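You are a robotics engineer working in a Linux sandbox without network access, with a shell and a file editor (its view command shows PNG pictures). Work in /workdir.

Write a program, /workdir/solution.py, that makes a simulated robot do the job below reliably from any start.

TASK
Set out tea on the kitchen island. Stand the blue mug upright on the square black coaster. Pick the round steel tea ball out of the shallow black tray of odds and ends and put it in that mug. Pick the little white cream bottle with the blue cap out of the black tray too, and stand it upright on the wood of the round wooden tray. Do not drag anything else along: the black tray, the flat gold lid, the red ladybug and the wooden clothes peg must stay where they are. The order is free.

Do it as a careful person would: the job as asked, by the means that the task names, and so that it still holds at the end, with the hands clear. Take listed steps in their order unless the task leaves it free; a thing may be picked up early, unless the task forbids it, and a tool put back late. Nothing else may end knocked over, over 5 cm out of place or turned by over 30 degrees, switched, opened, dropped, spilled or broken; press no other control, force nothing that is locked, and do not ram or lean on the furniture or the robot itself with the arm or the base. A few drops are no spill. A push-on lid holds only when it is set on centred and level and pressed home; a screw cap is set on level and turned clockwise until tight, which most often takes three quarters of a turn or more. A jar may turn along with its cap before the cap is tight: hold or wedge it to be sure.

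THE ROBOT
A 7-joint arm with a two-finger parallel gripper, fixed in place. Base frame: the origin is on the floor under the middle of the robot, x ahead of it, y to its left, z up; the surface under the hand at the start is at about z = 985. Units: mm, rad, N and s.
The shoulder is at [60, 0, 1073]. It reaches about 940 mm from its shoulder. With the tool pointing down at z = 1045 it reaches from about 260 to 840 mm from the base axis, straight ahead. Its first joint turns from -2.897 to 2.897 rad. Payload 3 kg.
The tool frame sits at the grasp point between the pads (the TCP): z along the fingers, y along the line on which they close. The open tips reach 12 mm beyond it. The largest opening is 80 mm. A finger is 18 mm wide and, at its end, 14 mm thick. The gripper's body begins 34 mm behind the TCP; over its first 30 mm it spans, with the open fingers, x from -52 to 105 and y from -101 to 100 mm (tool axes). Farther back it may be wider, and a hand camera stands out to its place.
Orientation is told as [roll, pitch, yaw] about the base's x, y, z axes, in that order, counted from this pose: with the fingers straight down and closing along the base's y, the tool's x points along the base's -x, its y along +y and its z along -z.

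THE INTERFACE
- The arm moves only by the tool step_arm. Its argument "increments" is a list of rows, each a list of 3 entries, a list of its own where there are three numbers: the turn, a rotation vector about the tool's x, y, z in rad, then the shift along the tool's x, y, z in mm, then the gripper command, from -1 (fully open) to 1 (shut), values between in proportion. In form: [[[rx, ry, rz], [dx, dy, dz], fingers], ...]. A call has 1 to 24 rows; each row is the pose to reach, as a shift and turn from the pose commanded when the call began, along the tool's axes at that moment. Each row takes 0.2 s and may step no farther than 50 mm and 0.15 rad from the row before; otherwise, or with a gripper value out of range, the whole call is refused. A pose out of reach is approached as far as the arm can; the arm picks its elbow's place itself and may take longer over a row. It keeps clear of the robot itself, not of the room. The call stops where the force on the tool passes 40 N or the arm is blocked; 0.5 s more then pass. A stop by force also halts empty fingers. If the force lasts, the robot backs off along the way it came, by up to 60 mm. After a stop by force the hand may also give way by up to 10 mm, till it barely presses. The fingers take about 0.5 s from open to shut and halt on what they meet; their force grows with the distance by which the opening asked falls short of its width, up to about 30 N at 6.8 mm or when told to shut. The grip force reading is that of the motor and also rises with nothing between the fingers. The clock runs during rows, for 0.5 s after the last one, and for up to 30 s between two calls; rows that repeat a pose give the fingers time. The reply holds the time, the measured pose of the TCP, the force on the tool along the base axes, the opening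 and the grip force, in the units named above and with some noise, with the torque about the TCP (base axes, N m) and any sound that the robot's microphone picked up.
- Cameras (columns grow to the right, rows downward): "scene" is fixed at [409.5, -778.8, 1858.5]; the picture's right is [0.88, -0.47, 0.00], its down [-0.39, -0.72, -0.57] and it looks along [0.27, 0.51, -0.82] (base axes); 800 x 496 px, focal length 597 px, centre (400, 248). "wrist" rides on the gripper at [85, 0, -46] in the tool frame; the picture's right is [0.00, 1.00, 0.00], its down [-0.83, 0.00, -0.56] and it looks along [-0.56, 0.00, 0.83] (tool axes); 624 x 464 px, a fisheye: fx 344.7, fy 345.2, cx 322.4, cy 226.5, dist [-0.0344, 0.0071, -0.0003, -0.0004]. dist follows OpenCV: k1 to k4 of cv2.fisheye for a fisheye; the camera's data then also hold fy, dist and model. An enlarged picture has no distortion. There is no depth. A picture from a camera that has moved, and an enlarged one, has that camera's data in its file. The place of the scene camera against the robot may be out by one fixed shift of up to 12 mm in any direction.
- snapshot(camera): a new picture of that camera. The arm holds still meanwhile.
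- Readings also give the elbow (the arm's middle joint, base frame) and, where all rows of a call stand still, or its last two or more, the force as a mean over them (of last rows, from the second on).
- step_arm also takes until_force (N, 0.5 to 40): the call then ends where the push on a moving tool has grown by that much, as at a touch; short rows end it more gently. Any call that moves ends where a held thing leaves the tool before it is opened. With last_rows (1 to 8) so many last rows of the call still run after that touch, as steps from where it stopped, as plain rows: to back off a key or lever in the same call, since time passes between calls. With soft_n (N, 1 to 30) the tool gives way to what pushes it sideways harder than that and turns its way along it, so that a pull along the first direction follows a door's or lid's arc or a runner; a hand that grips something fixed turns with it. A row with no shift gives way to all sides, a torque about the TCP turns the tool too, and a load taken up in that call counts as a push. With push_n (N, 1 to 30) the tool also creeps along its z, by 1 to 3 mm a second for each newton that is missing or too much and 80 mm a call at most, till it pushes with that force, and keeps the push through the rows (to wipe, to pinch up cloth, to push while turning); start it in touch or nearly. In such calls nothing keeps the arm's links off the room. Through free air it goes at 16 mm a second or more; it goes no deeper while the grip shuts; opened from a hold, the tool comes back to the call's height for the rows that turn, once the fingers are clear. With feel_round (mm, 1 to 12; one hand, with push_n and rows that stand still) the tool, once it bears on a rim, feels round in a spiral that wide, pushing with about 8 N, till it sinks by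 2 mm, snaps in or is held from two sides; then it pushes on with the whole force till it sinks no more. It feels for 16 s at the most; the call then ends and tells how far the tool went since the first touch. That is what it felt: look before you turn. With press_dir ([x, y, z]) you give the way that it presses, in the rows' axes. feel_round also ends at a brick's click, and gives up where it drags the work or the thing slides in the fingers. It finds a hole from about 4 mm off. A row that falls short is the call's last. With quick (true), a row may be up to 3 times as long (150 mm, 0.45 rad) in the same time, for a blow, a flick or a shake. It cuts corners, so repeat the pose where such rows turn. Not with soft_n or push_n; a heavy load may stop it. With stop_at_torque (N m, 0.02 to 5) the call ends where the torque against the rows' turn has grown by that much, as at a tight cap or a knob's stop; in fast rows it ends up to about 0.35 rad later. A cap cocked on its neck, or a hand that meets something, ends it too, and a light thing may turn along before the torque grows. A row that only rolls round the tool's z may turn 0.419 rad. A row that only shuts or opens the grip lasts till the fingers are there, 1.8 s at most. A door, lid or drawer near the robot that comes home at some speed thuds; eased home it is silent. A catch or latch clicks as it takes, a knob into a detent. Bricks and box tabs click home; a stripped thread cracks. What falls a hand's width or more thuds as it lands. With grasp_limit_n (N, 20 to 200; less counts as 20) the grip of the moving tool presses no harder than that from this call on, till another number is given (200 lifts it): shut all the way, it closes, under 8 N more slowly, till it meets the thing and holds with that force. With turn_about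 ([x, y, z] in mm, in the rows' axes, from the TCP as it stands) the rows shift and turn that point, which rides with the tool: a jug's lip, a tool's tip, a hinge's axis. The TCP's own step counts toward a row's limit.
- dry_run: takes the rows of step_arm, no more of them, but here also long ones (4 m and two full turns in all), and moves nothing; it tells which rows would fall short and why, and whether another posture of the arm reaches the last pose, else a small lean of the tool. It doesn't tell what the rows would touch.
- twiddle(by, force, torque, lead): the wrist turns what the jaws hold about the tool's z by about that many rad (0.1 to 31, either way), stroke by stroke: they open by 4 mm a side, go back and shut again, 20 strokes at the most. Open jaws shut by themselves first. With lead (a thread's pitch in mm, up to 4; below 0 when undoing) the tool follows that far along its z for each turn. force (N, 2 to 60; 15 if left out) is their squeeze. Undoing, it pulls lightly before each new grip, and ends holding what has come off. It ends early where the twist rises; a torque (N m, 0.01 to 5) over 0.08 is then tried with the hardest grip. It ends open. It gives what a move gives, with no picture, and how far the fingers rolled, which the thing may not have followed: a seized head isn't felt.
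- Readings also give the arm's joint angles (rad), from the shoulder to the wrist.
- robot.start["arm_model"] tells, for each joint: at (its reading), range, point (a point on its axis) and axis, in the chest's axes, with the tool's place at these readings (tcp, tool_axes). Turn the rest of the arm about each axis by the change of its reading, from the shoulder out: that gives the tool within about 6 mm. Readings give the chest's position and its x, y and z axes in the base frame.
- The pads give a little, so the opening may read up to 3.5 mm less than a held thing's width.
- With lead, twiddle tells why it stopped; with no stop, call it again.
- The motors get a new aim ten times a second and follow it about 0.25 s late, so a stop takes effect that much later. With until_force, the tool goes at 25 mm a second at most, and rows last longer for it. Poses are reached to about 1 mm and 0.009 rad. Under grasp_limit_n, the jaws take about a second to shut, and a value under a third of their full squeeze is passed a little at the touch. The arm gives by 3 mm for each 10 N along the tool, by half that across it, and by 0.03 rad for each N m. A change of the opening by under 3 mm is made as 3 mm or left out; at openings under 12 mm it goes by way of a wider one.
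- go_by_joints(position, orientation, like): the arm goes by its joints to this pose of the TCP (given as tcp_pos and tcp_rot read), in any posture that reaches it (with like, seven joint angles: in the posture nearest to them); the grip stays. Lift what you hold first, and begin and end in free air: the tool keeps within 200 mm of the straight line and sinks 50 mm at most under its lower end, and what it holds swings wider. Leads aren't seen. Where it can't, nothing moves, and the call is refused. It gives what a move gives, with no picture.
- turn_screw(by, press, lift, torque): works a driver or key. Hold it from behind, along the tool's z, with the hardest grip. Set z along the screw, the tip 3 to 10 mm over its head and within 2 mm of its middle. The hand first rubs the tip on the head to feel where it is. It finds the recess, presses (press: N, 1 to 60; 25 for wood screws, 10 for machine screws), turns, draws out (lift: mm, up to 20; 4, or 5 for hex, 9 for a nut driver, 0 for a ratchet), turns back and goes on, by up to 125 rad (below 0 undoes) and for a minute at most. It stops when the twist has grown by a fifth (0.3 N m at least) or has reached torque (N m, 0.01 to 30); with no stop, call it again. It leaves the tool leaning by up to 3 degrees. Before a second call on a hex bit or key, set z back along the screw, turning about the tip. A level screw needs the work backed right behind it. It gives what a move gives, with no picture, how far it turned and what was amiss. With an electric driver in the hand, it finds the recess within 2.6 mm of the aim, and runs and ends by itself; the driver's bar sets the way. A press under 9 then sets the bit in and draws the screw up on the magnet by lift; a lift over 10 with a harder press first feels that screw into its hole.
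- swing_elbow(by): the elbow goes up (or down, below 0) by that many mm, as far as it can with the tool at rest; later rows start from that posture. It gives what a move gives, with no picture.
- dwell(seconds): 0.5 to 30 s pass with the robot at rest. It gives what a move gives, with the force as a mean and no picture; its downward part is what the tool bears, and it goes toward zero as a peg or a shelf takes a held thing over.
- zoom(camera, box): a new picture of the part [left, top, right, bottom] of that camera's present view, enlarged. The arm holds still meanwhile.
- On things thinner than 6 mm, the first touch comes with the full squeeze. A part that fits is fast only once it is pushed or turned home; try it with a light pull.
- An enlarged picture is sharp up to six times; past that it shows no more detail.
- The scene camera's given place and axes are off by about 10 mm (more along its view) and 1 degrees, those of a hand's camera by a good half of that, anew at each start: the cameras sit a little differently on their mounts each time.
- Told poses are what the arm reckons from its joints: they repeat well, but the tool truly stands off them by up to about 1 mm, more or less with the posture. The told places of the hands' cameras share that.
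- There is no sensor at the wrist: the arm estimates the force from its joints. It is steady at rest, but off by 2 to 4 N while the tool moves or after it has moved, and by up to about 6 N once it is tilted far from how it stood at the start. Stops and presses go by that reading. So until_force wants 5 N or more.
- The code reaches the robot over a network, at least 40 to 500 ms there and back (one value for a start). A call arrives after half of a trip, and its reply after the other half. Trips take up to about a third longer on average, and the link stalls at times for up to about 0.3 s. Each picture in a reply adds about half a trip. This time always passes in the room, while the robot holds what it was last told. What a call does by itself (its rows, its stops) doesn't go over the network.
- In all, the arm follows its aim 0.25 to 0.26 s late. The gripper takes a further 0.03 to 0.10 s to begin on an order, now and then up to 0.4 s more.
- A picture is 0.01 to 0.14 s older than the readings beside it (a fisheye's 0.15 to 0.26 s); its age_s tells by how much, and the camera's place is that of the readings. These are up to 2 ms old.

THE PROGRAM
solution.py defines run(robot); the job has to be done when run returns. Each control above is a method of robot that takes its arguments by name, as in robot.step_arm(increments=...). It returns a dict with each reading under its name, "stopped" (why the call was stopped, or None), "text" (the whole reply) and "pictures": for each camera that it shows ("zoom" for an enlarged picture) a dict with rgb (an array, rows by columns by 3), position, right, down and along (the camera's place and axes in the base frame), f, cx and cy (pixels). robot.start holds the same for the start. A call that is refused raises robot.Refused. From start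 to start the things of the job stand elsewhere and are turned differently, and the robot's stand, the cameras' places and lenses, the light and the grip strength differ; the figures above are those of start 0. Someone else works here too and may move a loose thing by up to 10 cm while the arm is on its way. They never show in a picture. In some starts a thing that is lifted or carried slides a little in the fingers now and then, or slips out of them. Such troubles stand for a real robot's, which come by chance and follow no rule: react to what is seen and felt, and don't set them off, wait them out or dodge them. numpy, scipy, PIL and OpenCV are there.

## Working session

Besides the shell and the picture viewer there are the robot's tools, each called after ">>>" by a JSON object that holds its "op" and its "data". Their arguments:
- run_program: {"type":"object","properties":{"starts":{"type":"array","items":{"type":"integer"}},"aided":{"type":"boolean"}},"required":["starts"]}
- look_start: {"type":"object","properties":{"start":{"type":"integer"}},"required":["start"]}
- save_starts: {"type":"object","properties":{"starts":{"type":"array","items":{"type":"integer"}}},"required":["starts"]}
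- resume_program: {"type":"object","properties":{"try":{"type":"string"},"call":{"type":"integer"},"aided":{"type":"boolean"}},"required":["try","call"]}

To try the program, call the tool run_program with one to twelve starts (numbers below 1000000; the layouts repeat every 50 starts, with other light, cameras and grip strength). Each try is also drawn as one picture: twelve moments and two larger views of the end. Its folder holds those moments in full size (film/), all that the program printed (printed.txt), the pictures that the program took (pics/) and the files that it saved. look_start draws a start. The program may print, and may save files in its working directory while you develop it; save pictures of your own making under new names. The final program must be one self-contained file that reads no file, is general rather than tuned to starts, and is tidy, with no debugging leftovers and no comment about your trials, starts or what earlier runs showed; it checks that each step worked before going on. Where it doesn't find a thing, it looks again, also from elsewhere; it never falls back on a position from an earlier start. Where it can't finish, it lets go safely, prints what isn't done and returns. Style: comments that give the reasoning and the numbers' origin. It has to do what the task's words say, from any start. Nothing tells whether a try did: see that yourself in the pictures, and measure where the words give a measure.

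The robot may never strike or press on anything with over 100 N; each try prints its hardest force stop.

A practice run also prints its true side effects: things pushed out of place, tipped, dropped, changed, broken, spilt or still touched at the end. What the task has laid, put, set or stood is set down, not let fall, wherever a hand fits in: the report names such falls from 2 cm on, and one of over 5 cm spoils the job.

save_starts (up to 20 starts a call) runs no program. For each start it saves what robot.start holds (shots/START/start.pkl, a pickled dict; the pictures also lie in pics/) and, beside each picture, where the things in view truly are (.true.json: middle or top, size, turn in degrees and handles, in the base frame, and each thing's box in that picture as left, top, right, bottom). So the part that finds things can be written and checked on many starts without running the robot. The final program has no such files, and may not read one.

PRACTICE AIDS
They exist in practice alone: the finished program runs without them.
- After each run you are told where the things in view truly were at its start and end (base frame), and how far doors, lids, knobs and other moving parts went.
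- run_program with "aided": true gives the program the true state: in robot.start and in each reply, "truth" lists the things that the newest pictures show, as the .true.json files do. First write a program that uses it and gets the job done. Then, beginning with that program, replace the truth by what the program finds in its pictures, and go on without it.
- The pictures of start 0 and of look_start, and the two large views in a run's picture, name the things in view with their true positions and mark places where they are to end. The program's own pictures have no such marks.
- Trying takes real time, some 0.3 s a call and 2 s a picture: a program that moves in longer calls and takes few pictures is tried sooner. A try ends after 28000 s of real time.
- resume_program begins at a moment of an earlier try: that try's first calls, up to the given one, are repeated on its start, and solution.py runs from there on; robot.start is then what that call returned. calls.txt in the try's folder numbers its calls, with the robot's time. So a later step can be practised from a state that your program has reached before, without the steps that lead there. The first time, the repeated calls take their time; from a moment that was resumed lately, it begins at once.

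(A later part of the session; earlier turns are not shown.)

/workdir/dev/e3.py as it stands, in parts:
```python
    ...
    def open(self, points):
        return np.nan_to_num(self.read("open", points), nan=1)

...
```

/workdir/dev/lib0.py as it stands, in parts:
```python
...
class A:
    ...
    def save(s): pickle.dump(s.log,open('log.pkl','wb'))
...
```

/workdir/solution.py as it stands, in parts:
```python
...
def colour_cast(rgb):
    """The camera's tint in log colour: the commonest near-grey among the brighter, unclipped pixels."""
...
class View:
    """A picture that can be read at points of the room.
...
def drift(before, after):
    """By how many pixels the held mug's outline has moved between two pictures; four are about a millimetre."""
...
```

>>> {"op": "run_program", "data": {"starts": [20,21,22,23,24,25,26,27,28,29,30,31]}}

```text
start 20: the program ran to its end; ended at 243 s after 98 calls; force stops 0; side effects: none; picture: runs/036_start20/film.png
truly, at the start (base frame, mm): mug middle [585.0, 575.0, 1031.0], turned 143.0 degrees; slate coaster middle [301.0, 762.0, 1020.0], turned 61.0 degrees; tea ball middle [407.0, 449.0, 1009.0], turned 45.0 degrees; miniature bottle middle [458.0, 515.0, 1051.0], turned 45.0 degrees; wooden turntable tray middle [216.0, 825.0, 1002.0], turned 41.0 degrees; canning lid middle [363.0, 405.0, 990.0], turned 45.0 degrees; ladybug magnet middle [415.0, 497.0, 998.0], turned 45.0 degrees; clothes peg middle [474.0, 460.0, 994.0], turned 45.0 degrees; black drip tray middle [407.0, 449.0, 997.0], turned 45.0 degrees
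truly, at the end (base frame, mm): mug middle [286.0, 773.0, 1070.0], turned 144.0 degrees; slate coaster middle [300.0, 762.0, 1020.0], turned 61.0 degrees; tea ball middle [300.0, 761.0, 1050.0], turned 51.0 degrees; miniature bottle middle [165.0, 735.0, 1078.0], turned 45.0 degrees; wooden turntable tray middle [216.0, 825.0, 1002.0], turned 41.0 degrees; canning lid middle [363.0, 405.0, 990.0], turned 45.0 degrees; ladybug magnet middle [415.0, 497.0, 998.0], turned 45.0 degrees; clothes peg middle [474.0, 460.0, 994.0], turned 45.0 degrees; black drip tray middle [407.0, 449.0, 997.0], turned 45.0 degrees
Tea is set out.

start 21: the program ran to its end; ended at 440 s after 195 calls; force stops 0; side effects: none; picture: runs/036_start21/film.png
truly, at the start (base frame, mm): mug middle [328.0, 839.0, 1031.0], turned 134.0 degrees; slate coaster middle [115.0, 728.0, 1020.0], turned 61.0 degrees; tea ball middle [221.0, 415.0, 1009.0], turned 45.0 degrees; miniature bottle middle [273.0, 481.0, 1051.0], turned 45.0 degrees; wooden turntable tray middle [31.0, 791.0, 1002.0], turned 41.0 degrees; canning lid middle [177.0, 371.0, 990.0], turned 45.0 degrees; ladybug magnet middle [230.0, 463.0, 998.0], turned 45.0 degrees; clothes peg middle [288.0, 426.0, 994.0], turned 45.0 degrees; black drip tray middle [221.0, 415.0, 997.0], turned 45.0 degrees
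truly, at the end (base frame, mm): mug middle [100.0, 739.0, 1070.0], turned 147.0 degrees; slate coaster middle [115.0, 728.0, 1020.0], turned 61.0 degrees; tea ball middle [102.0, 725.0, 1047.0], turned 2.0 degrees; miniature bottle middle [-19.0, 691.0, 1078.0], turned 47.0 degrees; wooden turntable tray middle [31.0, 791.0, 1002.0], turned 41.0 degrees; canning lid middle [177.0, 371.0, 990.0], turned 45.0 degrees; ladybug magnet middle [230.0, 463.0, 998.0], turned 45.0 degrees; clothes peg middle [288.0, 426.0, 994.0], turned 45.0 degrees; black drip tray middle [221.0, 415.0, 997.0], turned 45.0 degrees
Trouble: the bottle has slid in the fingers
Trouble: the arm was stopped: stopped in row 6: the held thing left the tool; the commanded pose is now the measured one
Trouble: the mug has slid in the fingers
Trouble: the mug has slid in the fingers
Trouble: the mug has slid in the fingers
Tea is set out.

start 22: the program ran to its end; ended at 236 s after 104 calls; force stops 0; side effects: none; picture: runs/036_start22/film.png
truly, at the start (base frame, mm): mug middle [499.0, -648.0, 1031.0], turned -160.0 degrees; slate coaster middle [688.0, -262.0, 1020.0], turned 133.0 degrees; tea ball middle [411.0, -439.0, 1009.0], turned -45.0 degrees; miniature bottle middle [477.0, -491.0, 1051.0], turned -45.0 degrees; wooden turntable tray middle [787.0, -248.0, 1002.0], turned -49.0 degrees; canning lid middle [367.0, -395.0, 990.0], turned -45.0 degrees; ladybug magnet middle [459.0, -447.0, 998.0], turned -45.0 degrees; clothes peg middle [422.0, -506.0, 994.0], turned -45.0 degrees; black drip tray middle [411.0, -439.0, 997.0], turned -45.0 degrees; dried flower bunch middle [829.0, -305.0, 1182.0], turned -49.0 degrees
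truly, at the end (base frame, mm): mug middle [691.0, -280.0, 1070.0], turned -80.0 degrees; slate coaster middle [688.0, -262.0, 1020.0], turned 133.0 degrees; tea ball middle [694.0, -261.0, 1050.0], turned 52.0 degrees; miniature bottle middle [697.0, -159.0, 1078.0], turned -45.0 degrees; wooden turntable tray middle [787.0, -248.0, 1002.0], turned -49.0 degrees; canning lid middle [367.0, -395.0, 990.0], turned -45.0 degrees; ladybug magnet middle [459.0, -447.0, 998.0], turned -45.0 degrees; clothes peg middle [422.0, -506.0, 994.0], turned -45.0 degrees; black drip tray middle [411.0, -439.0, 997.0], turned -45.0 degrees
Tea is set out.

start 23: the program ran to its end; ended at 246 s after 110 calls; force stops 0; side effects: none; picture: runs/036_start23/film.png
truly, at the start (base frame, mm): mug middle [930.0, 91.0, 1031.0], turned 134.0 degrees; slate coaster middle [696.0, 416.0, 1020.0], turned 16.0 degrees; tea ball middle [550.0, 120.0, 1009.0], turned 0.0 degrees; miniature bottle middle [633.0, 130.0, 1051.0], turned 0.0 degrees; wooden turntable tray middle [681.0, 521.0, 1002.0], turned -4.0 degrees; canning lid middle [488.0, 120.0, 990.0], turned 0.0 degrees; ladybug magnet middle [590.0, 148.0, 998.0], turned 0.0 degrees; clothes peg middle [605.0, 80.0, 994.0], turned 0.0 degrees; black drip tray middle [550.0, 120.0, 997.0], turned 0.0 degrees
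truly, at the end (base frame, mm): mug middle [685.0, 430.0, 1070.0], turned 131.0 degrees; slate coaster middle [696.0, 417.0, 1020.0], turned 16.0 degrees; miniature bottle middle [571.0, 491.0, 1078.0], turned 0.0 degrees; wooden turntable tray middle [681.0, 521.0, 1002.0], turned -4.0 degrees; canning lid middle [488.0, 120.0, 990.0], turned 0.0 degrees; ladybug magnet middle [590.0, 148.0, 998.0], turned 0.0 degrees; clothes peg middle [605.0, 80.0, 994.0], turned 0.0 degrees; black drip tray middle [550.0, 120.0, 997.0], turned 0.0 degrees
Tea is set out.

start 24: the program ran to its end; ended at 257 s after 110 calls; force stops 0; side effects: none; picture: runs/036_start24/film.png
truly, at the start (base frame, mm): mug middle [685.0, 424.0, 1031.0], turned 96.0 degrees; slate coaster middle [220.0, 611.0, 1020.0], turned 61.0 degrees; tea ball middle [326.0, 298.0, 1009.0], turned 45.0 degrees; miniature bottle middle [378.0, 363.0, 1051.0], turned 45.0 degrees; wooden turntable tray middle [136.0, 674.0, 1002.0], turned 41.0 degrees; canning lid middle [282.0, 254.0, 990.0], turned 45.0 degrees; ladybug magnet middle [335.0, 346.0, 998.0], turned 45.0 degrees; clothes peg middle [393.0, 308.0, 994.0], turned 45.0 degrees; black drip tray middle [326.0, 298.0, 997.0], turned 45.0 degrees
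truly, at the end (base frame, mm): mug middle [204.0, 621.0, 1070.0], turned 146.0 degrees; slate coaster middle [220.0, 611.0, 1020.0], turned 61.0 degrees; tea ball middle [223.0, 625.0, 1052.0], turned 112.0 degrees; miniature bottle middle [85.0, 573.0, 1078.0], turned 45.0 degrees; wooden turntable tray middle [136.0, 674.0, 1002.0], turned 41.0 degrees; canning lid middle [282.0, 254.0, 990.0], turned 45.0 degrees; ladybug magnet middle [335.0, 346.0, 998.0], turned 45.0 degrees; clothes peg middle [393.0, 308.0, 994.0], turned 45.0 degrees; black drip tray middle [326.0, 298.0, 997.0], turned 45.0 degrees; dried flower bunch middle [192.0, 716.0, 1182.0], turned 41.0 degrees
Tea is set out.

start 25: the program ran to its end; ended at 453 s after 200 calls; force stops 0; side effects: none; picture: runs/036_start25/film.png
truly, at the start (base frame, mm): mug middle [663.0, 631.0, 1031.0], turned -108.0 degrees; slate coaster middle [349.0, 565.0, 1020.0], turned 61.0 degrees; tea ball middle [455.0, 252.0, 1009.0], turned 45.0 degrees; miniature bottle middle [506.0, 318.0, 1051.0], turned 45.0 degrees; wooden turntable tray middle [264.0, 629.0, 1002.0], turned 41.0 degrees; canning lid middle [411.0, 209.0, 990.0], turned 45.0 degrees; ladybug magnet middle [463.0, 300.0, 998.0], turned 45.0 degrees; clothes peg middle [522.0, 263.0, 994.0], turned 45.0 degrees; black drip tray middle [455.0, 252.0, 997.0], turned 45.0 degrees; dried flower bunch middle [321.0, 671.0, 1182.0], turned 41.0 degrees; jar candle middle [216.0, 639.0, 1063.0], turned 41.0 degrees; orange vase middle [321.0, 671.0, 1107.0], turned 41.0 degrees
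truly, at the end (base frame, mm): mug middle [356.0, 551.0, 1070.0], turned -74.0 degrees; slate coaster middle [348.0, 565.0, 1020.0], turned 61.0 degrees; tea ball middle [344.0, 560.0, 1048.0], turned 99.0 degrees; miniature bottle middle [174.0, 549.0, 1078.0], turned 45.0 degrees; wooden turntable tray middle [264.0, 629.0, 1002.0], turned 41.0 degrees; canning lid middle [411.0, 209.0, 990.0], turned 45.0 degrees; ladybug magnet middle [463.0, 300.0, 998.0], turned 45.0 degrees; clothes peg middle [522.0, 263.0, 994.0], turned 45.0 degrees; black drip tray middle [455.0, 252.0, 997.0], turned 45.0 degrees; dried flower bunch middle [321.0, 671.0, 1182.0], turned 41.0 degrees
Trouble: the mug has slid in the fingers
Trouble: the mug has slid in the fingers
Trouble: the mug has slid in the fingers
Trouble: the mug has slid in the fingers
Trouble: the mug has slid in the fingers
Tea is set out.

start 26: the program ran to its end; ended at 213 s after 103 calls; force stops 0; side effects: none; picture: runs/036_start26/film.png
truly, at the start (base frame, mm): mug middle [635.0, 268.0, 1031.0], turned 15.0 degrees; slate coaster middle [213.0, 533.0, 1020.0], turned 61.0 degrees; tea ball middle [319.0, 220.0, 1009.0], turned 45.0 degrees; miniature bottle middle [371.0, 286.0, 1051.0], turned 45.0 degrees; wooden turntable tray middle [129.0, 596.0, 1002.0], turned 41.0 degrees; canning lid middle [275.0, 176.0, 990.0], turned 45.0 degrees; ladybug magnet middle [327.0, 268.0, 998.0], turned 45.0 degrees; clothes peg middle [386.0, 231.0, 994.0], turned 45.0 degrees; black drip tray middle [319.0, 220.0, 997.0], turned 45.0 degrees; dried flower bunch middle [185.0, 638.0, 1182.0], turned 41.0 degrees; orange vase middle [185.0, 638.0, 1107.0], turned 41.0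 degrees; jar candle middle [80.0, 607.0, 1063.0], turned 41.0 degrees
truly, at the end (base frame, mm): mug middle [226.0, 546.0, 1070.0], turned 46.0 degrees; slate coaster middle [213.0, 533.0, 1020.0], turned 61.0 degrees; tea ball middle [212.0, 532.0, 1050.0], turned 77.0 degrees; miniature bottle middle [88.0, 495.0, 1078.0], turned 45.0 degrees; wooden turntable tray middle [128.0, 596.0, 1002.0], turned 41.0 degrees; canning lid middle [275.0, 176.0, 990.0], turned 45.0 degrees; ladybug magnet middle [327.0, 268.0, 998.0], turned 45.0 degrees; clothes peg middle [386.0, 231.0, 994.0], turned 45.0 degrees; black drip tray middle [319.0, 220.0, 997.0], turned 45.0 degrees; dried flower bunch middle [185.0, 638.0, 1182.0], turned 41.0 degrees; orange vase middle [185.0, 638.0, 1107.0], turned 41.0 degrees
truly, parts that move: right island drawer slides from 0 (shut) to 360 (open) mm: 0 at the start, 0 to 0 on the way, 0 at the end
Tea is set out.

start 27: the program ran to its end; ended at 236 s after 102 calls; force stops 0; side effects: none; picture: runs/036_start27/film.png
truly, at the start (base frame, mm): mug middle [543.0, 603.0, 1031.0], turned -102.0 degrees; slate coaster middle [253.0, 661.0, 1020.0], turned 61.0 degrees; tea ball middle [359.0, 348.0, 1009.0], turned 45.0 degrees; miniature bottle middle [411.0, 414.0, 1051.0], turned 45.0 degrees; wooden turntable tray middle [169.0, 724.0, 1002.0], turned 41.0 degrees; canning lid middle [315.0, 304.0, 990.0], turned 45.0 degrees; ladybug magnet middle [368.0, 396.0, 998.0], turned 45.0 degrees; clothes peg middle [426.0, 358.0, 994.0], turned 45.0 degrees; black drip tray middle [359.0, 348.0, 997.0], turned 45.0 degrees; dried flower bunch middle [225.0, 766.0, 1182.0], turned 41.0 degrees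; jar candle middle [120.0, 735.0, 1063.0], turned 41.0 degrees; orange vase middle [225.0, 766.0, 1107.0], turned 41.0 degrees; woven place mat middle [190.0, 716.0, 986.0], turned 41.0 degrees
truly, at the end (base frame, mm): mug middle [252.0, 642.0, 1070.0], turned -92.0 degrees; slate coaster middle [253.0, 661.0, 1020.0], turned 61.0 degrees; tea ball middle [241.0, 661.0, 1048.0], turned 73.0 degrees; miniature bottle middle [119.0, 624.0, 1078.0], turned 45.0 degrees; wooden turntable tray middle [169.0, 724.0, 1002.0], turned 41.0 degrees; canning lid middle [315.0, 304.0, 990.0], turned 45.0 degrees; ladybug magnet middle [368.0, 396.0, 998.0], turned 45.0 degrees; clothes peg middle [426.0, 358.0, 994.0], turned 45.0 degrees; black drip tray middle [359.0, 348.0, 997.0], turned 45.0 degrees; dried flower bunch middle [225.0, 766.0, 1182.0], turned 41.0 degrees
Tea is set out.

start 28: the program ran to its end; ended at 255 s after 112 calls; force stops 0; side effects: none; picture: runs/036_start28/film.png
truly, at the start (base frame, mm): mug middle [227.0, 316.0, 1031.0], turned -48.0 degrees; slate coaster middle [707.0, 218.0, 1020.0], turned -119.0 degrees; tea ball middle [601.0, 530.0, 1009.0], turned -135.0 degrees; miniature bottle middle [549.0, 465.0, 1051.0], turned -135.0 degrees; wooden turntable tray middle [791.0, 154.0, 1002.0], turned -139.0 degrees; canning lid middle [645.0, 574.0, 990.0], turned -135.0 degrees; ladybug magnet middle [592.0, 482.0, 998.0], turned -135.0 degrees; clothes peg middle [534.0, 520.0, 994.0], turned -135.0 degrees; black drip tray middle [601.0, 530.0, 997.0], turned -135.0 degrees
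truly, at the end (base frame, mm): mug middle [699.0, 201.0, 1070.0], turned -117.0 degrees; slate coaster middle [707.0, 217.0, 1020.0], turned -119.0 degrees; tea ball middle [707.0, 218.0, 1050.0], turned 171.0 degrees; miniature bottle middle [821.0, 276.0, 1078.0], turned -175.0 degrees; wooden turntable tray middle [791.0, 154.0, 1002.0], turned -139.0 degrees; canning lid middle [645.0, 574.0, 990.0], turned -135.0 degrees; ladybug magnet middle [592.0, 482.0, 998.0], turned -135.0 degrees; clothes peg middle [534.0, 520.0, 994.0], turned -135.0 degrees; black drip tray middle [601.0, 530.0, 997.0], turned -135.0 degrees; dried flower bunch middle [735.0, 112.0, 1182.0], turned -139.0 degrees
Tea is set out.

start 29: the program ran to its end; ended at 225 s after 104 calls; force stops 0; side effects: none; picture: runs/036_start29/film.png
truly, at the start (base frame, mm): mug middle [643.0, 538.0, 1031.0], turned -172.0 degrees; slate coaster middle [242.0, 742.0, 1020.0], turned 61.0 degrees; tea ball middle [349.0, 429.0, 1009.0], turned 45.0 degrees; miniature bottle middle [400.0, 495.0, 1051.0], turned 45.0 degrees; wooden turntable tray middle [158.0, 805.0, 1002.0], turned 41.0 degrees; canning lid middle [305.0, 385.0, 990.0], turned 45.0 degrees; ladybug magnet middle [357.0, 477.0, 998.0], turned 45.0 degrees; clothes peg middle [416.0, 440.0, 994.0], turned 45.0 degrees; black drip tray middle [349.0, 429.0, 997.0], turned 45.0 degrees
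truly, at the end (base frame, mm): mug middle [227.0, 730.0, 1070.0], turned -142.0 degrees; slate coaster middle [242.0, 742.0, 1020.0], turned 61.0 degrees; tea ball middle [247.0, 747.0, 1050.0], turned 98.0 degrees; miniature bottle middle [108.0, 705.0, 1078.0], turned 45.0 degrees; wooden turntable tray middle [158.0, 805.0, 1002.0], turned 41.0 degrees; canning lid middle [305.0, 385.0, 990.0], turned 45.0 degrees; ladybug magnet middle [357.0, 477.0, 998.0], turned 45.0 degrees; clothes peg middle [416.0, 440.0, 994.0], turned 45.0 degrees; black drip tray middle [349.0, 429.0, 997.0], turned 45.0 degrees
Tea is set out.

start 30: the program ran to its end; ended at 254 s after 121 calls; force stops 0; side effects: none; picture: runs/036_start30/film.png
truly, at the start (base frame, mm): mug middle [629.0, -63.0, 1031.0], turned 165.0 degrees; slate coaster middle [525.0, 276.0, 1020.0], turned 16.0 degrees; tea ball middle [379.0, -20.0, 1009.0], turned 0.0 degrees; miniature bottle middle [462.0, -10.0, 1051.0], turned 0.0 degrees; wooden turntable tray middle [510.0, 381.0, 1002.0], turned -4.0 degrees; canning lid middle [317.0, -20.0, 990.0], turned 0.0 degrees; ladybug magnet middle [419.0, 8.0, 998.0], turned 0.0 degrees; clothes peg middle [434.0, -60.0, 994.0], turned 0.0 degrees; black drip tray middle [379.0, -20.0, 997.0], turned 0.0 degrees; dried flower bunch middle [580.0, 371.0, 1182.0], turned -4.0 degrees
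truly, at the end (base frame, mm): mug middle [511.0, 282.0, 1070.0], turned 163.0 degrees; slate coaster middle [525.0, 277.0, 1020.0], turned 16.0 degrees; tea ball middle [527.0, 275.0, 1050.0], turned -3.0 degrees; miniature bottle middle [403.0, 351.0, 1078.0], turned 0.0 degrees; wooden turntable tray middle [510.0, 381.0, 1002.0], turned -4.0 degrees; canning lid middle [317.0, -20.0, 990.0], turned 0.0 degrees; ladybug magnet middle [419.0, 8.0, 998.0], turned 0.0 degrees; clothes peg middle [434.0, -60.0, 994.0], turned 0.0 degrees; black drip tray middle [379.0, -20.0, 997.0], turned 0.0 degrees; dried flower bunch middle [580.0, 371.0, 1182.0], turned -4.0 degrees; jar candle middle [483.0, 423.0, 1063.0], turned -4.0 degrees; orange vase middle [580.0, 371.0, 1107.0], turned -4.0 degrees
truly, parts that move: right island drawer slides from 0 (shut) to 360 (open) mm: 0 at the start, 0 to 0 on the way, 0 at the end
Trouble: the ball is no longer where it was
Tea is set out.

start 31: the program ran to its end; ended at 235 s after 103 calls; force stops 0; side effects: none; picture: runs/036_start31/film.png
truly, at the start (base frame, mm): mug middle [659.0, 261.0, 1031.0], turned -115.0 degrees; slate coaster middle [319.0, 594.0, 1020.0], turned 61.0 degrees; tea ball middle [426.0, 281.0, 1009.0], turned 45.0 degrees; miniature bottle middle [477.0, 347.0, 1051.0], turned 45.0 degrees; wooden turntable tray middle [235.0, 658.0, 1002.0], turned 41.0 degrees; canning lid middle [382.0, 238.0, 990.0], turned 45.0 degrees; ladybug magnet middle [434.0, 330.0, 998.0], turned 45.0 degrees; clothes peg middle [493.0, 292.0, 994.0], turned 45.0 degrees; black drip tray middle [426.0, 281.0, 997.0], turned 45.0 degrees; dried flower bunch middle [291.0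, 700.0, 1182.0], turned 41.0 degrees; jar candle middle [186.0, 668.0, 1063.0], turned 41.0 degrees; orange vase middle [291.0, 700.0, 1107.0], turned 41.0 degrees; woven place mat middle [256.0, 649.0, 986.0], turned 41.0 degrees
truly, at the end (base frame, mm): mug middle [312.0, 577.0, 1070.0], turned -114.0 degrees; slate coaster middle [319.0, 594.0, 1020.0], turned 61.0 degrees; tea ball middle [319.0, 595.0, 1050.0], turned 46.0 degrees; miniature bottle middle [186.0, 558.0, 1078.0], turned 45.0 degrees; wooden turntable tray middle [235.0, 658.0, 1002.0], turned 41.0 degrees; canning lid middle [382.0, 238.0, 990.0], turned 45.0 degrees; ladybug magnet middle [434.0, 330.0, 998.0], turned 45.0 degrees; clothes peg middle [493.0, 292.0, 994.0], turned 45.0 degrees; black drip tray middle [426.0, 281.0, 997.0], turned 45.0 degrees; dried flower bunch middle [291.0, 700.0, 1182.0], turned 41.0 degrees
Tea is set out.
```

```bash
cd /workdir; ls runs/036_start23/pics | tail -14; ls runs/036_start23 runs/036_start23/film; sed -n 1,5p runs/036_start25/calls.txt | cut -c1-250
```

```text
111_wrist.json
111_wrist.png
124_wrist.json
124_wrist.png
126_wrist.json
126_wrist.png
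128_wrist.json
128_wrist.png
130_wrist.json
130_wrist.png
133_wrist.json
133_wrist.png
135_wrist.json
135_wrist.png
runs/036_start23:
calls.txt
film
film.png
pics
printed.txt
solution.py

runs/036_start23/film:
00_0s.png
01_21s.png
02_48s.png
03_64s.png
04_89s.png
05_104s.png
06_127s.png
07_142s.png
08_171s.png
09_193s.png
10_228s.png
11_246s.png
1 17.0 s step_arm
2 17.2 s snapshot
3 23.2 s step_arm
4 23.5 s snapshot
5 28.1 s step_arm
```

View /workdir/runs/036_start23/film.png

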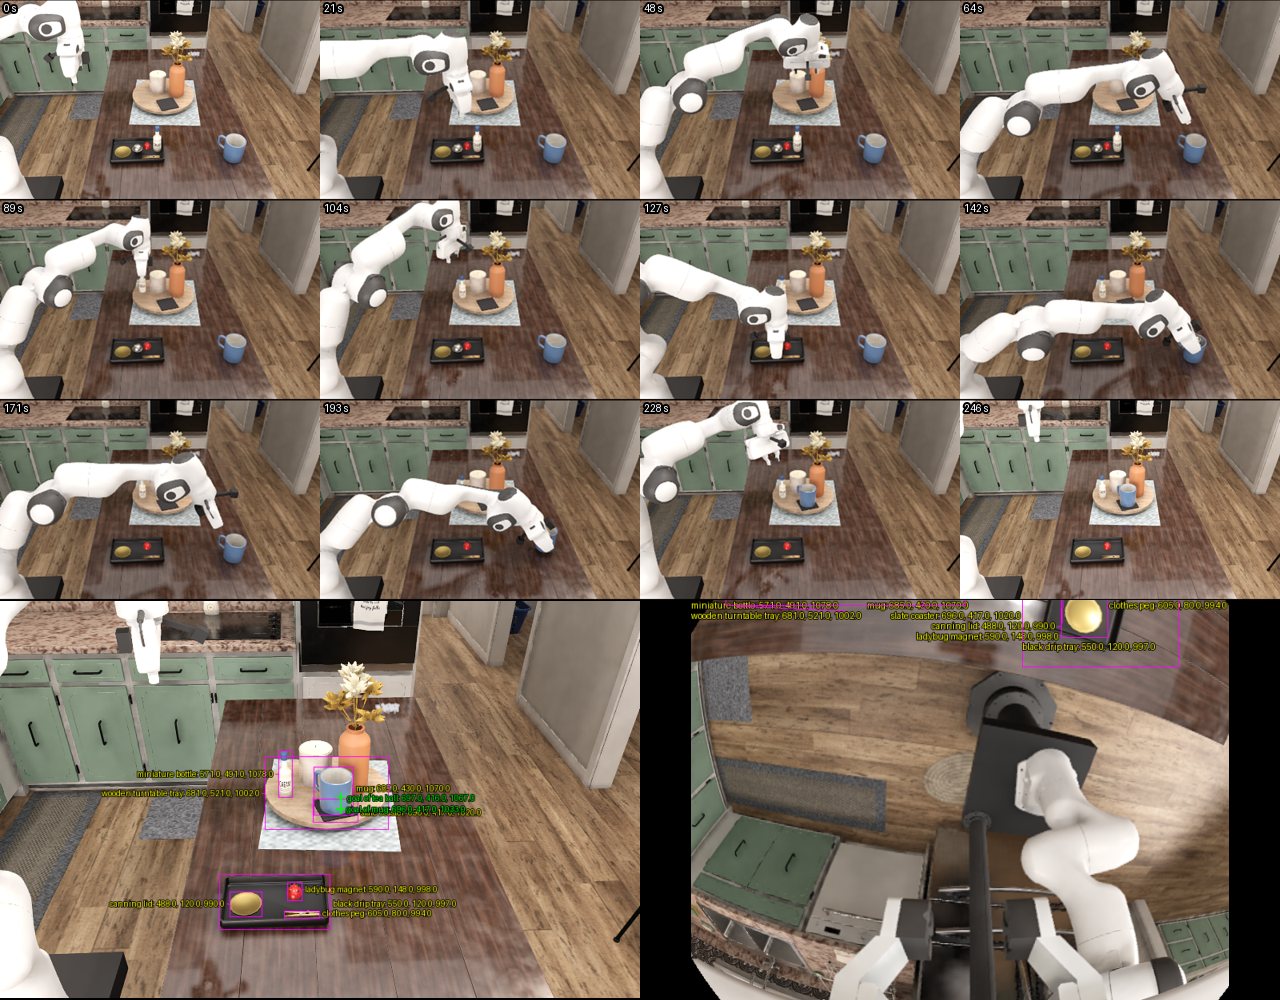

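```bash
cd /workdir; python - <<'E'
from PIL import Image
import glob
fs=sorted(glob.glob('runs/036_start23/pics/*_wrist.png'))[-4:]
im=Image.new('RGB',(1248,928))
for i,f in enumerate(fs): im.paste(Image.open(f),((i%2)*624,(i//2)*464))
im.save('dev/m1.png'); print(fs)
E
cat runs/036_start25/calls.txt | awk '{print $1,$2,$4}' | sed -n '75,200p' | tr '\n' ';' | sed 's/step_arm/m/g;s/snapshot/S/g'
```

```text
['runs/036_start23/pics/128_wrist.png', 'runs/036_start23/pics/130_wrist.png', 'runs/036_start23/pics/133_wrist.png', 'runs/036_start23/pics/135_wrist.png']
75 205.2 m;76 206.3 m;77 208.0 m;78 209.5 m;79 211.2 m;80 212.8 m;81 219.3 m;82 221.8 m;83 222.0 S;84 228.5 m;85 233.7 m;86 233.8 S;87 240.2 m;88 244.5 m;89 244.7 S;90 249.8 m;91 251.3 m;92 251.5 S;93 253.0 m;94 253.2 S;95 255.2 m;96 255.4 S;97 256.9 m;98 257.1 S;99 258.6 m;100 258.8 S;101 260.9 m;102 262.1 m;103 263.6 m;104 265.1 m;105 266.9 m;106 268.4 m;107 274.1 m;108 274.3 S;109 277.2 m;110 277.4 S;111 283.9 m;112 285.2 m;113 285.4 S;114 290.3 m;115 291.8 m;116 292.0 S;117 293.5 m;118 293.7 S;119 296.1 m;120 297.1 m;121 298.7 m;122 300.2 m;123 301.9 m;124 303.4 m;125 309.2 m;126 310.1 m;127 310.3 S;128 313.4 m;129 313.7 S;130 320.1 m;131 321.4 m;132 321.6 S;133 326.5 m;134 328.0 m;135 328.2 S;136 329.7 m;137 329.9 S;138 332.4 m;139 333.6 m;140 335.1 m;141 336.6 m;142 338.3 m;143 339.8 m;144 345.6 m;145 346.5 m;146 346.7 S;147 349.8 m;148 350.0 S;149 356.4 m;150 357.9 m;151 358.1 S;152 363.0 m;153 364.5 m;154 364.7 S;155 366.2 m;156 366.4 S;157 368.9 m;158 370.0 m;159 371.6 m;160 373.1 m;161 374.8 m;162 376.3 m;163 382.1 m;164 383.0 m;165 383.2 S;166 386.2 m;167 386.4 S;168 392.8 m;169 394.7 m;170 394.9 S;171 399.8 m;172 401.3 m;173 401.6 S;174 403.0 m;175 403.2 S;176 405.2 m;177 405.4 S;178 406.9 m;179 407.2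 S;180 410.0 m;181 412.5 m;182 413.6 m;183 415.1 m;184 416.6 m;185 418.3 m;186 424.2 m;187 425.9 m;188 426.1 S;189 428.2 m;190 428.5 S;191 435.0 m;192 439.1 m;193 439.3 S;194 444.1 m;195 444.4 S;196 446.5 m;197 446.8 S;198 448.9 m;199 449.1 S;200 452.8 m;
```

View /workdir/dev/m1.png

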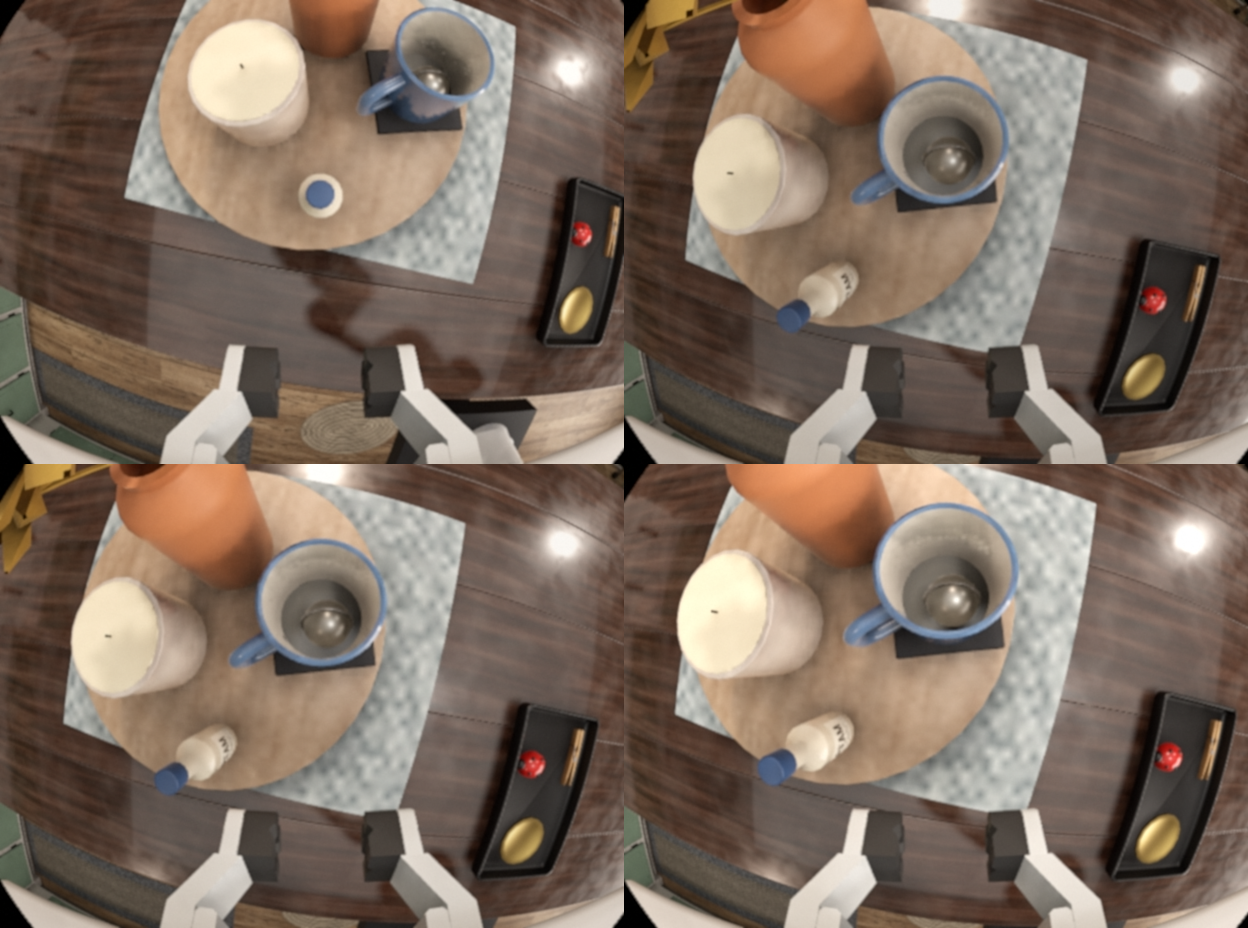

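```bash
cd /workdir; cat > dev/regr.py <<'E'
import sys, glob, json, numpy as np
sys.path.insert(0,'/workdir')
import solution as S
from PIL import Image
d=sys.argv[1]
fs=sorted(glob.glob(d+'/pics/*_wrist.png'))
def load(f):
    j=json.load(open(f[:-4]+'.json')); j['rgb']=np.array(Image.open(f).convert('RGB')); return j
casts=[S.colour_cast(load(f)['rgb']) for f in fs[:7]]
cast=np.median(casts,0)
prev=None
for f in fs:
    p=load(f); v=S.View(p,cast,np.zeros(6))
    frac=(v.channels['blue']>0.1).mean()
    if frac>0.06:
        print(f[-13:], np.round(p['position']), 'blue %.2f'%frac, '' if prev is None else 'drift to prev %.1f'%S.drift(prev,v)); prev=v
    else: prev=None
E
python dev/regr.py runs/036_start25; echo; python dev/regr.py runs/036_start21
```

```text
000_wrist.png [  49.  438. 1418.] blue 0.08 
003_wrist.png [ 417.  200. 1335.] blue 0.07 drift to prev 28.6
006_wrist.png [ 390.  213. 1275.] blue 0.10 drift to prev 47.4
008_wrist.png [ 474.  223. 1285.] blue 0.11 drift to prev 13.1
011_wrist.png [ 525.  292. 1275.] blue 0.09 drift to prev 20.6
017_wrist.png [ 487.  400. 1395.] blue 0.07 drift to prev 29.6
023_wrist.png [ 211.  583. 1360.] blue 0.10 
026_wrist.png [ 644.  624. 1283.] blue 0.09 drift to prev 64.9
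028_wrist.png [ 500.  316. 1317.] blue 0.10 drift to prev 14.0
032_wrist.png [ 440.  263. 1194.] blue 0.14 drift to prev 28.8
037_wrist.png [ 442.  264. 1198.] blue 0.14 drift to prev 2.7
048_wrist.png [ 168.  554. 1343.] blue 0.12 drift to prev 15.4
051_wrist.png [ 636.  620. 1284.] blue 0.09 drift to prev 46.1
053_wrist.png [ 450.  249. 1220.] blue 0.11 drift to prev 5.6
057_wrist.png [ 390.  197. 1118.] blue 0.08 drift to prev 29.4
064_wrist.png [ 590.  584. 1104.] blue 0.20 drift to prev 116.9
076_wrist.png [ 634.  619. 1285.] blue 0.08 drift to prev 63.4
081_wrist.png [ 320.  532. 1231.] blue 0.14 drift to prev 8.5
084_wrist.png [ 635.  621. 1286.] blue 0.08 drift to prev 17.4
088_wrist.png [ 595.  558. 1101.] blue 0.21 drift to prev 98.1
091_wrist.png [ 600.  570. 1047.] blue 0.42 drift to prev 30.0
093_wrist.png [ 600.  569. 1066.] blue 0.43 drift to prev 3.7
096_wrist.png [ 566.  534. 1067.] blue 0.47 drift to prev 6.0
106_wrist.png [ 390.  550. 1231.] blue 0.18 drift to prev 17.4
110_wrist.png [ 621.  611. 1288.] blue 0.09 drift to prev 20.1
113_wrist.png [ 553.  537. 1129.] blue 0.14 drift to prev 119.7
117_wrist.png [ 558.  541. 1070.] blue 0.35 drift to prev 20.9
119_wrist.png [ 559.  541. 1088.] blue 0.35 drift to prev 1.4
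121_wrist.png [ 525.  492. 1088.] blue 0.43 drift to prev 1.0
123_wrist.png [ 492.  446. 1087.] blue 0.45 drift to prev 1.0
125_wrist.png [ 464.  402. 1088.] blue 0.41 drift to prev 3.3
134_wrist.png [ 391.  551. 1232.] blue 0.17 drift to prev 12.8
136_wrist.png [ 475.  498. 1289.] blue 0.13 drift to prev 16.4
140_wrist.png [ 498.  394. 1128.] blue 0.22 drift to prev 55.3
143_wrist.png [ 498.  400. 1070.] blue 0.36 drift to prev 28.2
145_wrist.png [ 500.  401. 1090.] blue 0.38 drift to prev 8.2
155_wrist.png [ 390.  551. 1232.] blue 0.17 drift to prev 20.9
157_wrist.png [ 486.  495. 1288.] blue 0.13 drift to prev 16.6
161_wrist.png [ 506.  393. 1129.] blue 0.22 drift to prev 54.4
164_wrist.png [ 508.  399. 1070.] blue 0.36 drift to prev 31.3
166_wrist.png [ 508.  399. 1090.] blue 0.38 drift to prev 7.4
176_wrist.png [ 390.  550. 1231.] blue 0.17 drift to prev 23.9
178_wrist.png [ 496.  493. 1288.] blue 0.13 drift to prev 18.3
182_wrist.png [ 514.  390. 1129.] blue 0.21 drift to prev 70.0
185_wrist.png [ 516.  398. 1070.] blue 0.36 drift to prev 30.3
187_wrist.png [ 516.  398. 1089.] blue 0.38 drift to prev 7.4
197_wrist.png [ 391.  551. 1232.] blue 0.17 drift to prev 24.6
199_wrist.png [ 502.  492. 1289.] blue 0.13 drift to prev 17.1
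202_wrist.png [ 540.  395. 1128.] blue 0.20 drift to prev 85.2
206_wrist.png [ 541.  402. 1070.] blue 0.33 drift to prev 14.3
208_wrist.png [ 542.  401. 1089.] blue 0.34 drift to prev 4.8
210_wrist.png [ 489.  382. 1089.] blue 0.36 drift to prev 0.0
212_wrist.png [ 437.  363. 1089.] blue 0.39 drift to prev 0.0
222_wrist.png [ 383.  543. 1323.] blue 0.13 drift to prev 28.9
224_wrist.png [ 401.  537. 1300.] blue 0.15 drift to prev 4.1
227_wrist.png [ 169.  554. 1344.] blue 0.12 drift to prev 21.5
229_wrist.png [ 331.  532. 1324.] blue 0.13 drift to prev 19.9
232_wrist.png [ 329.  532. 1323.] blue 0.13 drift to prev 1.0
234_wrist.png [ 319.  514. 1300.] blue 0.15 drift to prev 2.9

025_wrist.png [ 332.  802. 1285.] blue 0.08 
053_wrist.png [ 207.  424. 1197.] blue 0.06 
066_wrist.png [ 338.  819. 1290.] blue 0.07 
085_wrist.png [ 338.  817. 1289.] blue 0.06 
094_wrist.png [ 233.  316. 1086.] blue 0.06 
100_wrist.png [ 341.  724. 1112.] blue 0.19 drift to prev 59.2
112_wrist.png [ 339.  818. 1289.] blue 0.07 drift to prev 47.4
119_wrist.png [ 337.  818. 1291.] blue 0.07 
122_wrist.png [ 299.  714. 1110.] blue 0.16 drift to prev 108.2
126_wrist.png [ 306.  725. 1054.] blue 0.37 drift to prev 18.1
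128_wrist.png [ 307.  723. 1072.] blue 0.35 drift to prev 3.8
130_wrist.png [ 286.  686. 1072.] blue 0.37 drift to prev 4.1
140_wrist.png [ 157.  712. 1232.] blue 0.10 drift to prev 36.9
145_wrist.png [ 308.  786. 1288.] blue 0.07 drift to prev 66.0
148_wrist.png [ 300.  678. 1128.] blue 0.19 drift to prev 119.4
152_wrist.png [ 304.  684. 1071.] blue 0.42 drift to prev 22.8
154_wrist.png [ 303.  684. 1088.] blue 0.38 drift to prev 10.0
163_wrist.png [ 156.  713. 1232.] blue 0.09 drift to prev 44.3
167_wrist.png [ 313.  785. 1288.] blue 0.08 drift to prev 30.4
171_wrist.png [ 304.  675. 1128.] blue 0.19 drift to prev 100.0
174_wrist.png [ 308.  682. 1070.] blue 0.41 drift to prev 22.0
176_wrist.png [ 309.  681. 1090.] blue 0.38 drift to prev 2.9
178_wrist.png [ 292.  626. 1091.] blue 0.37 drift to prev 7.6
187_wrist.png [ 156.  711. 1231.] blue 0.08 drift to prev 29.9
192_wrist.png [ 294.  728. 1289.] blue 0.07 drift to prev 21.9
195_wrist.png [ 307.  616. 1128.] blue 0.19 drift to prev 109.7
199_wrist.png [ 309.  623. 1071.] blue 0.37 drift to prev 25.0
201_wrist.png [ 310.  623. 1090.] blue 0.36 drift to prev 1.0
203_wrist.png [ 282.  570. 1089.] blue 0.34 drift to prev 1.0
205_wrist.png [ 257.  518. 1089.] blue 0.34 drift to prev 1.0
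207_wrist.png [ 221.  503. 1090.] blue 0.36 drift to prev 1.0
209_wrist.png [ 204.  495. 1089.] blue 0.37 drift to prev 0.0
221_wrist.png [  87.  677. 1300.] blue 0.07 
229_wrist.png [  96.  672. 1300.] blue 0.07 
```

```bash
cd /workdir; python - <<'E'
from PIL import Image
d='runs/036_start25/pics/%s_wrist.png'
im=Image.new('RGB',(1248,928))
for i,f in enumerate(['164','166','206','208']): im.paste(Image.open(d%f),((i%2)*624,(i//2)*464))
im.save('dev/m1.png')
E
```

```text
(no output)
```

View /workdir/dev/m1.png

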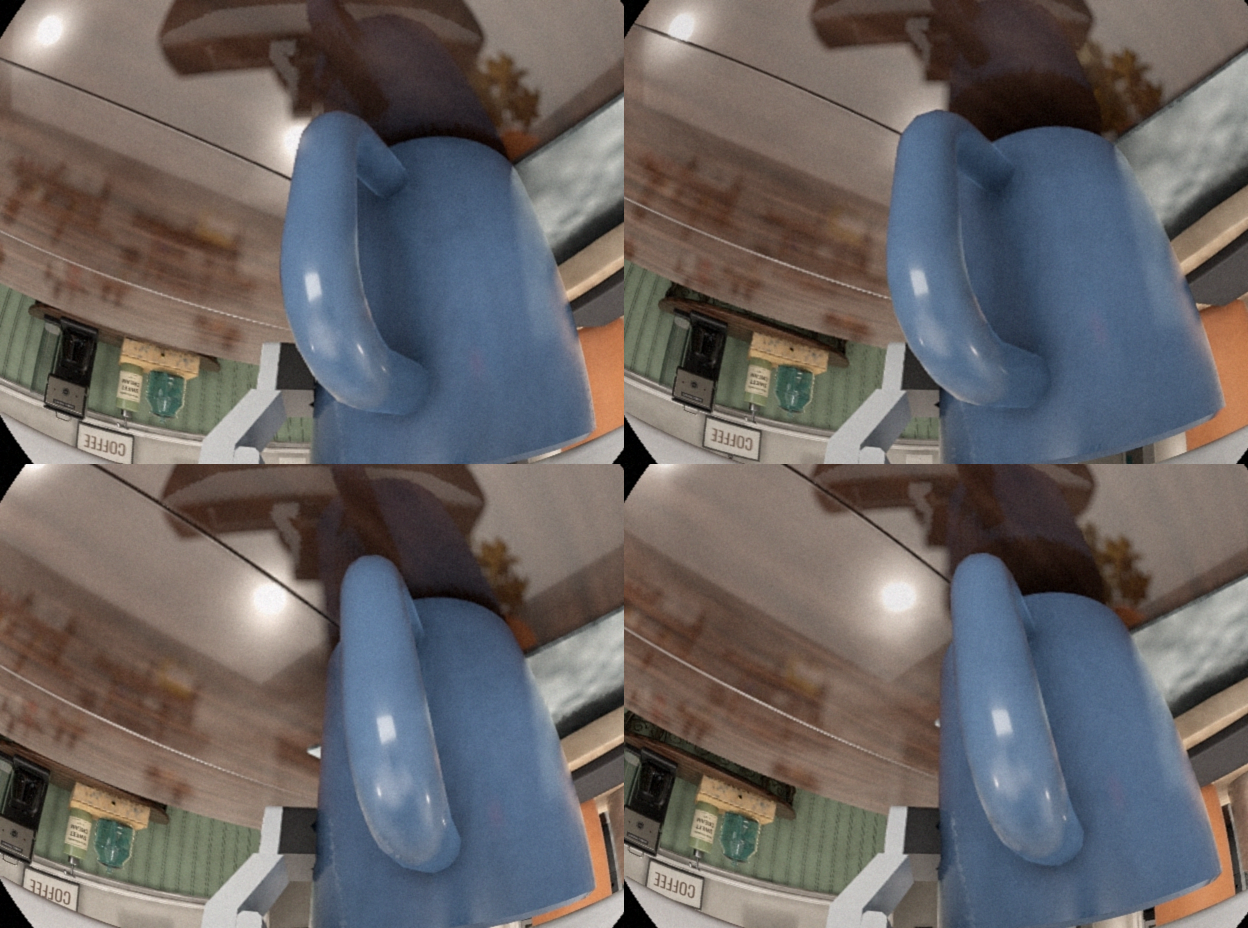

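```bash
cd /workdir; cat > dev/driftdata.py <<'E'
import sys, glob, pickle, numpy as np
sys.path.insert(0,'/workdir')
import solution as S
out=[]
for f in sorted(glob.glob('runs/03[1-5]_*/log.pkl')):
    try: log=pickle.load(open(f,'rb'))
    except Exception as e: print(f,e); continue
    g=None; l=None
    for i,(tag,pic,T,mount,cast,at) in enumerate(log):
        if 'mug' not in T: continue
        def rel(): 
            A=np.array([pic[k] for k in ('right','down','along')]); return (T['mug'][:3]-pic['position'])
        if tag.startswith('confirm<set_mug'): g=l=None; continue
        if tag.startswith('set_mug'):
            if g is None: g=i
            elif l is None: l=i; out.append((f,'lift',g,i))
        elif tag.startswith('skim') and l is not None: out.append((f,'skim',l,i))
    keep=[o for o in out if o[0]==f]
    for o in keep:
        a,b=log[o[2]],log[o[3]]
        va,vb=[S.View(x[1],b[4],np.zeros(6)) for x in (a,b)]
        dz=(b[2]['mug'][2]-b[1]['position'][2])-(a[2]['mug'][2]-a[1]['position'][2])
        d=S.drift(va,vb)
        if o[1]=='lift' and (d>3 or dz<-4.5) or o[1]=='skim' and (d>2.5 or dz<-3): print(f[5:-8],o[1:], 'dz %.0f tilt %.0f drift %.1f'%(dz,b[2]['mug'][4],d))
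print(len([o for o in out if o[1]=='lift']),len([o for o in out if o[1]=='skim']))
pickle.dump(out,open('dev/pairs.pkl','wb'))
E
python dev/driftdata.py
```

```text
032_start107 ('lift', 26, 27) dz -4 tilt 2 drift 7.5
032_start213 ('lift', 24, 25) dz -10 tilt 3 drift 9.8
032_start310 ('lift', 29, 30) dz -16 tilt 15 drift 16.2
033_start457 ('lift', 22, 24) dz -2 tilt 2 drift 4.1
035_start112 ('lift', 26, 28) dz -5 tilt 2 drift 1.9
035_start213 ('skim', 24, 25) dz -13 tilt 5 drift 9.6
035_start310 ('skim', 33, 34) dz -12 tilt 5 drift 10.5
035_start310 ('skim', 41, 42) dz -1 tilt 2 drift 3.8
035_start468 ('skim', 32, 37) dz 1 tilt 2 drift 2.9
035_start501 ('skim', 41, 44) dz -10 tilt 4 drift 6.8
035_start501 ('lift', 49, 51) dz -22 tilt 10 drift 7.4
035_start501 ('lift', 56, 58) dz -4 tilt 2 drift 3.8
47 74
```

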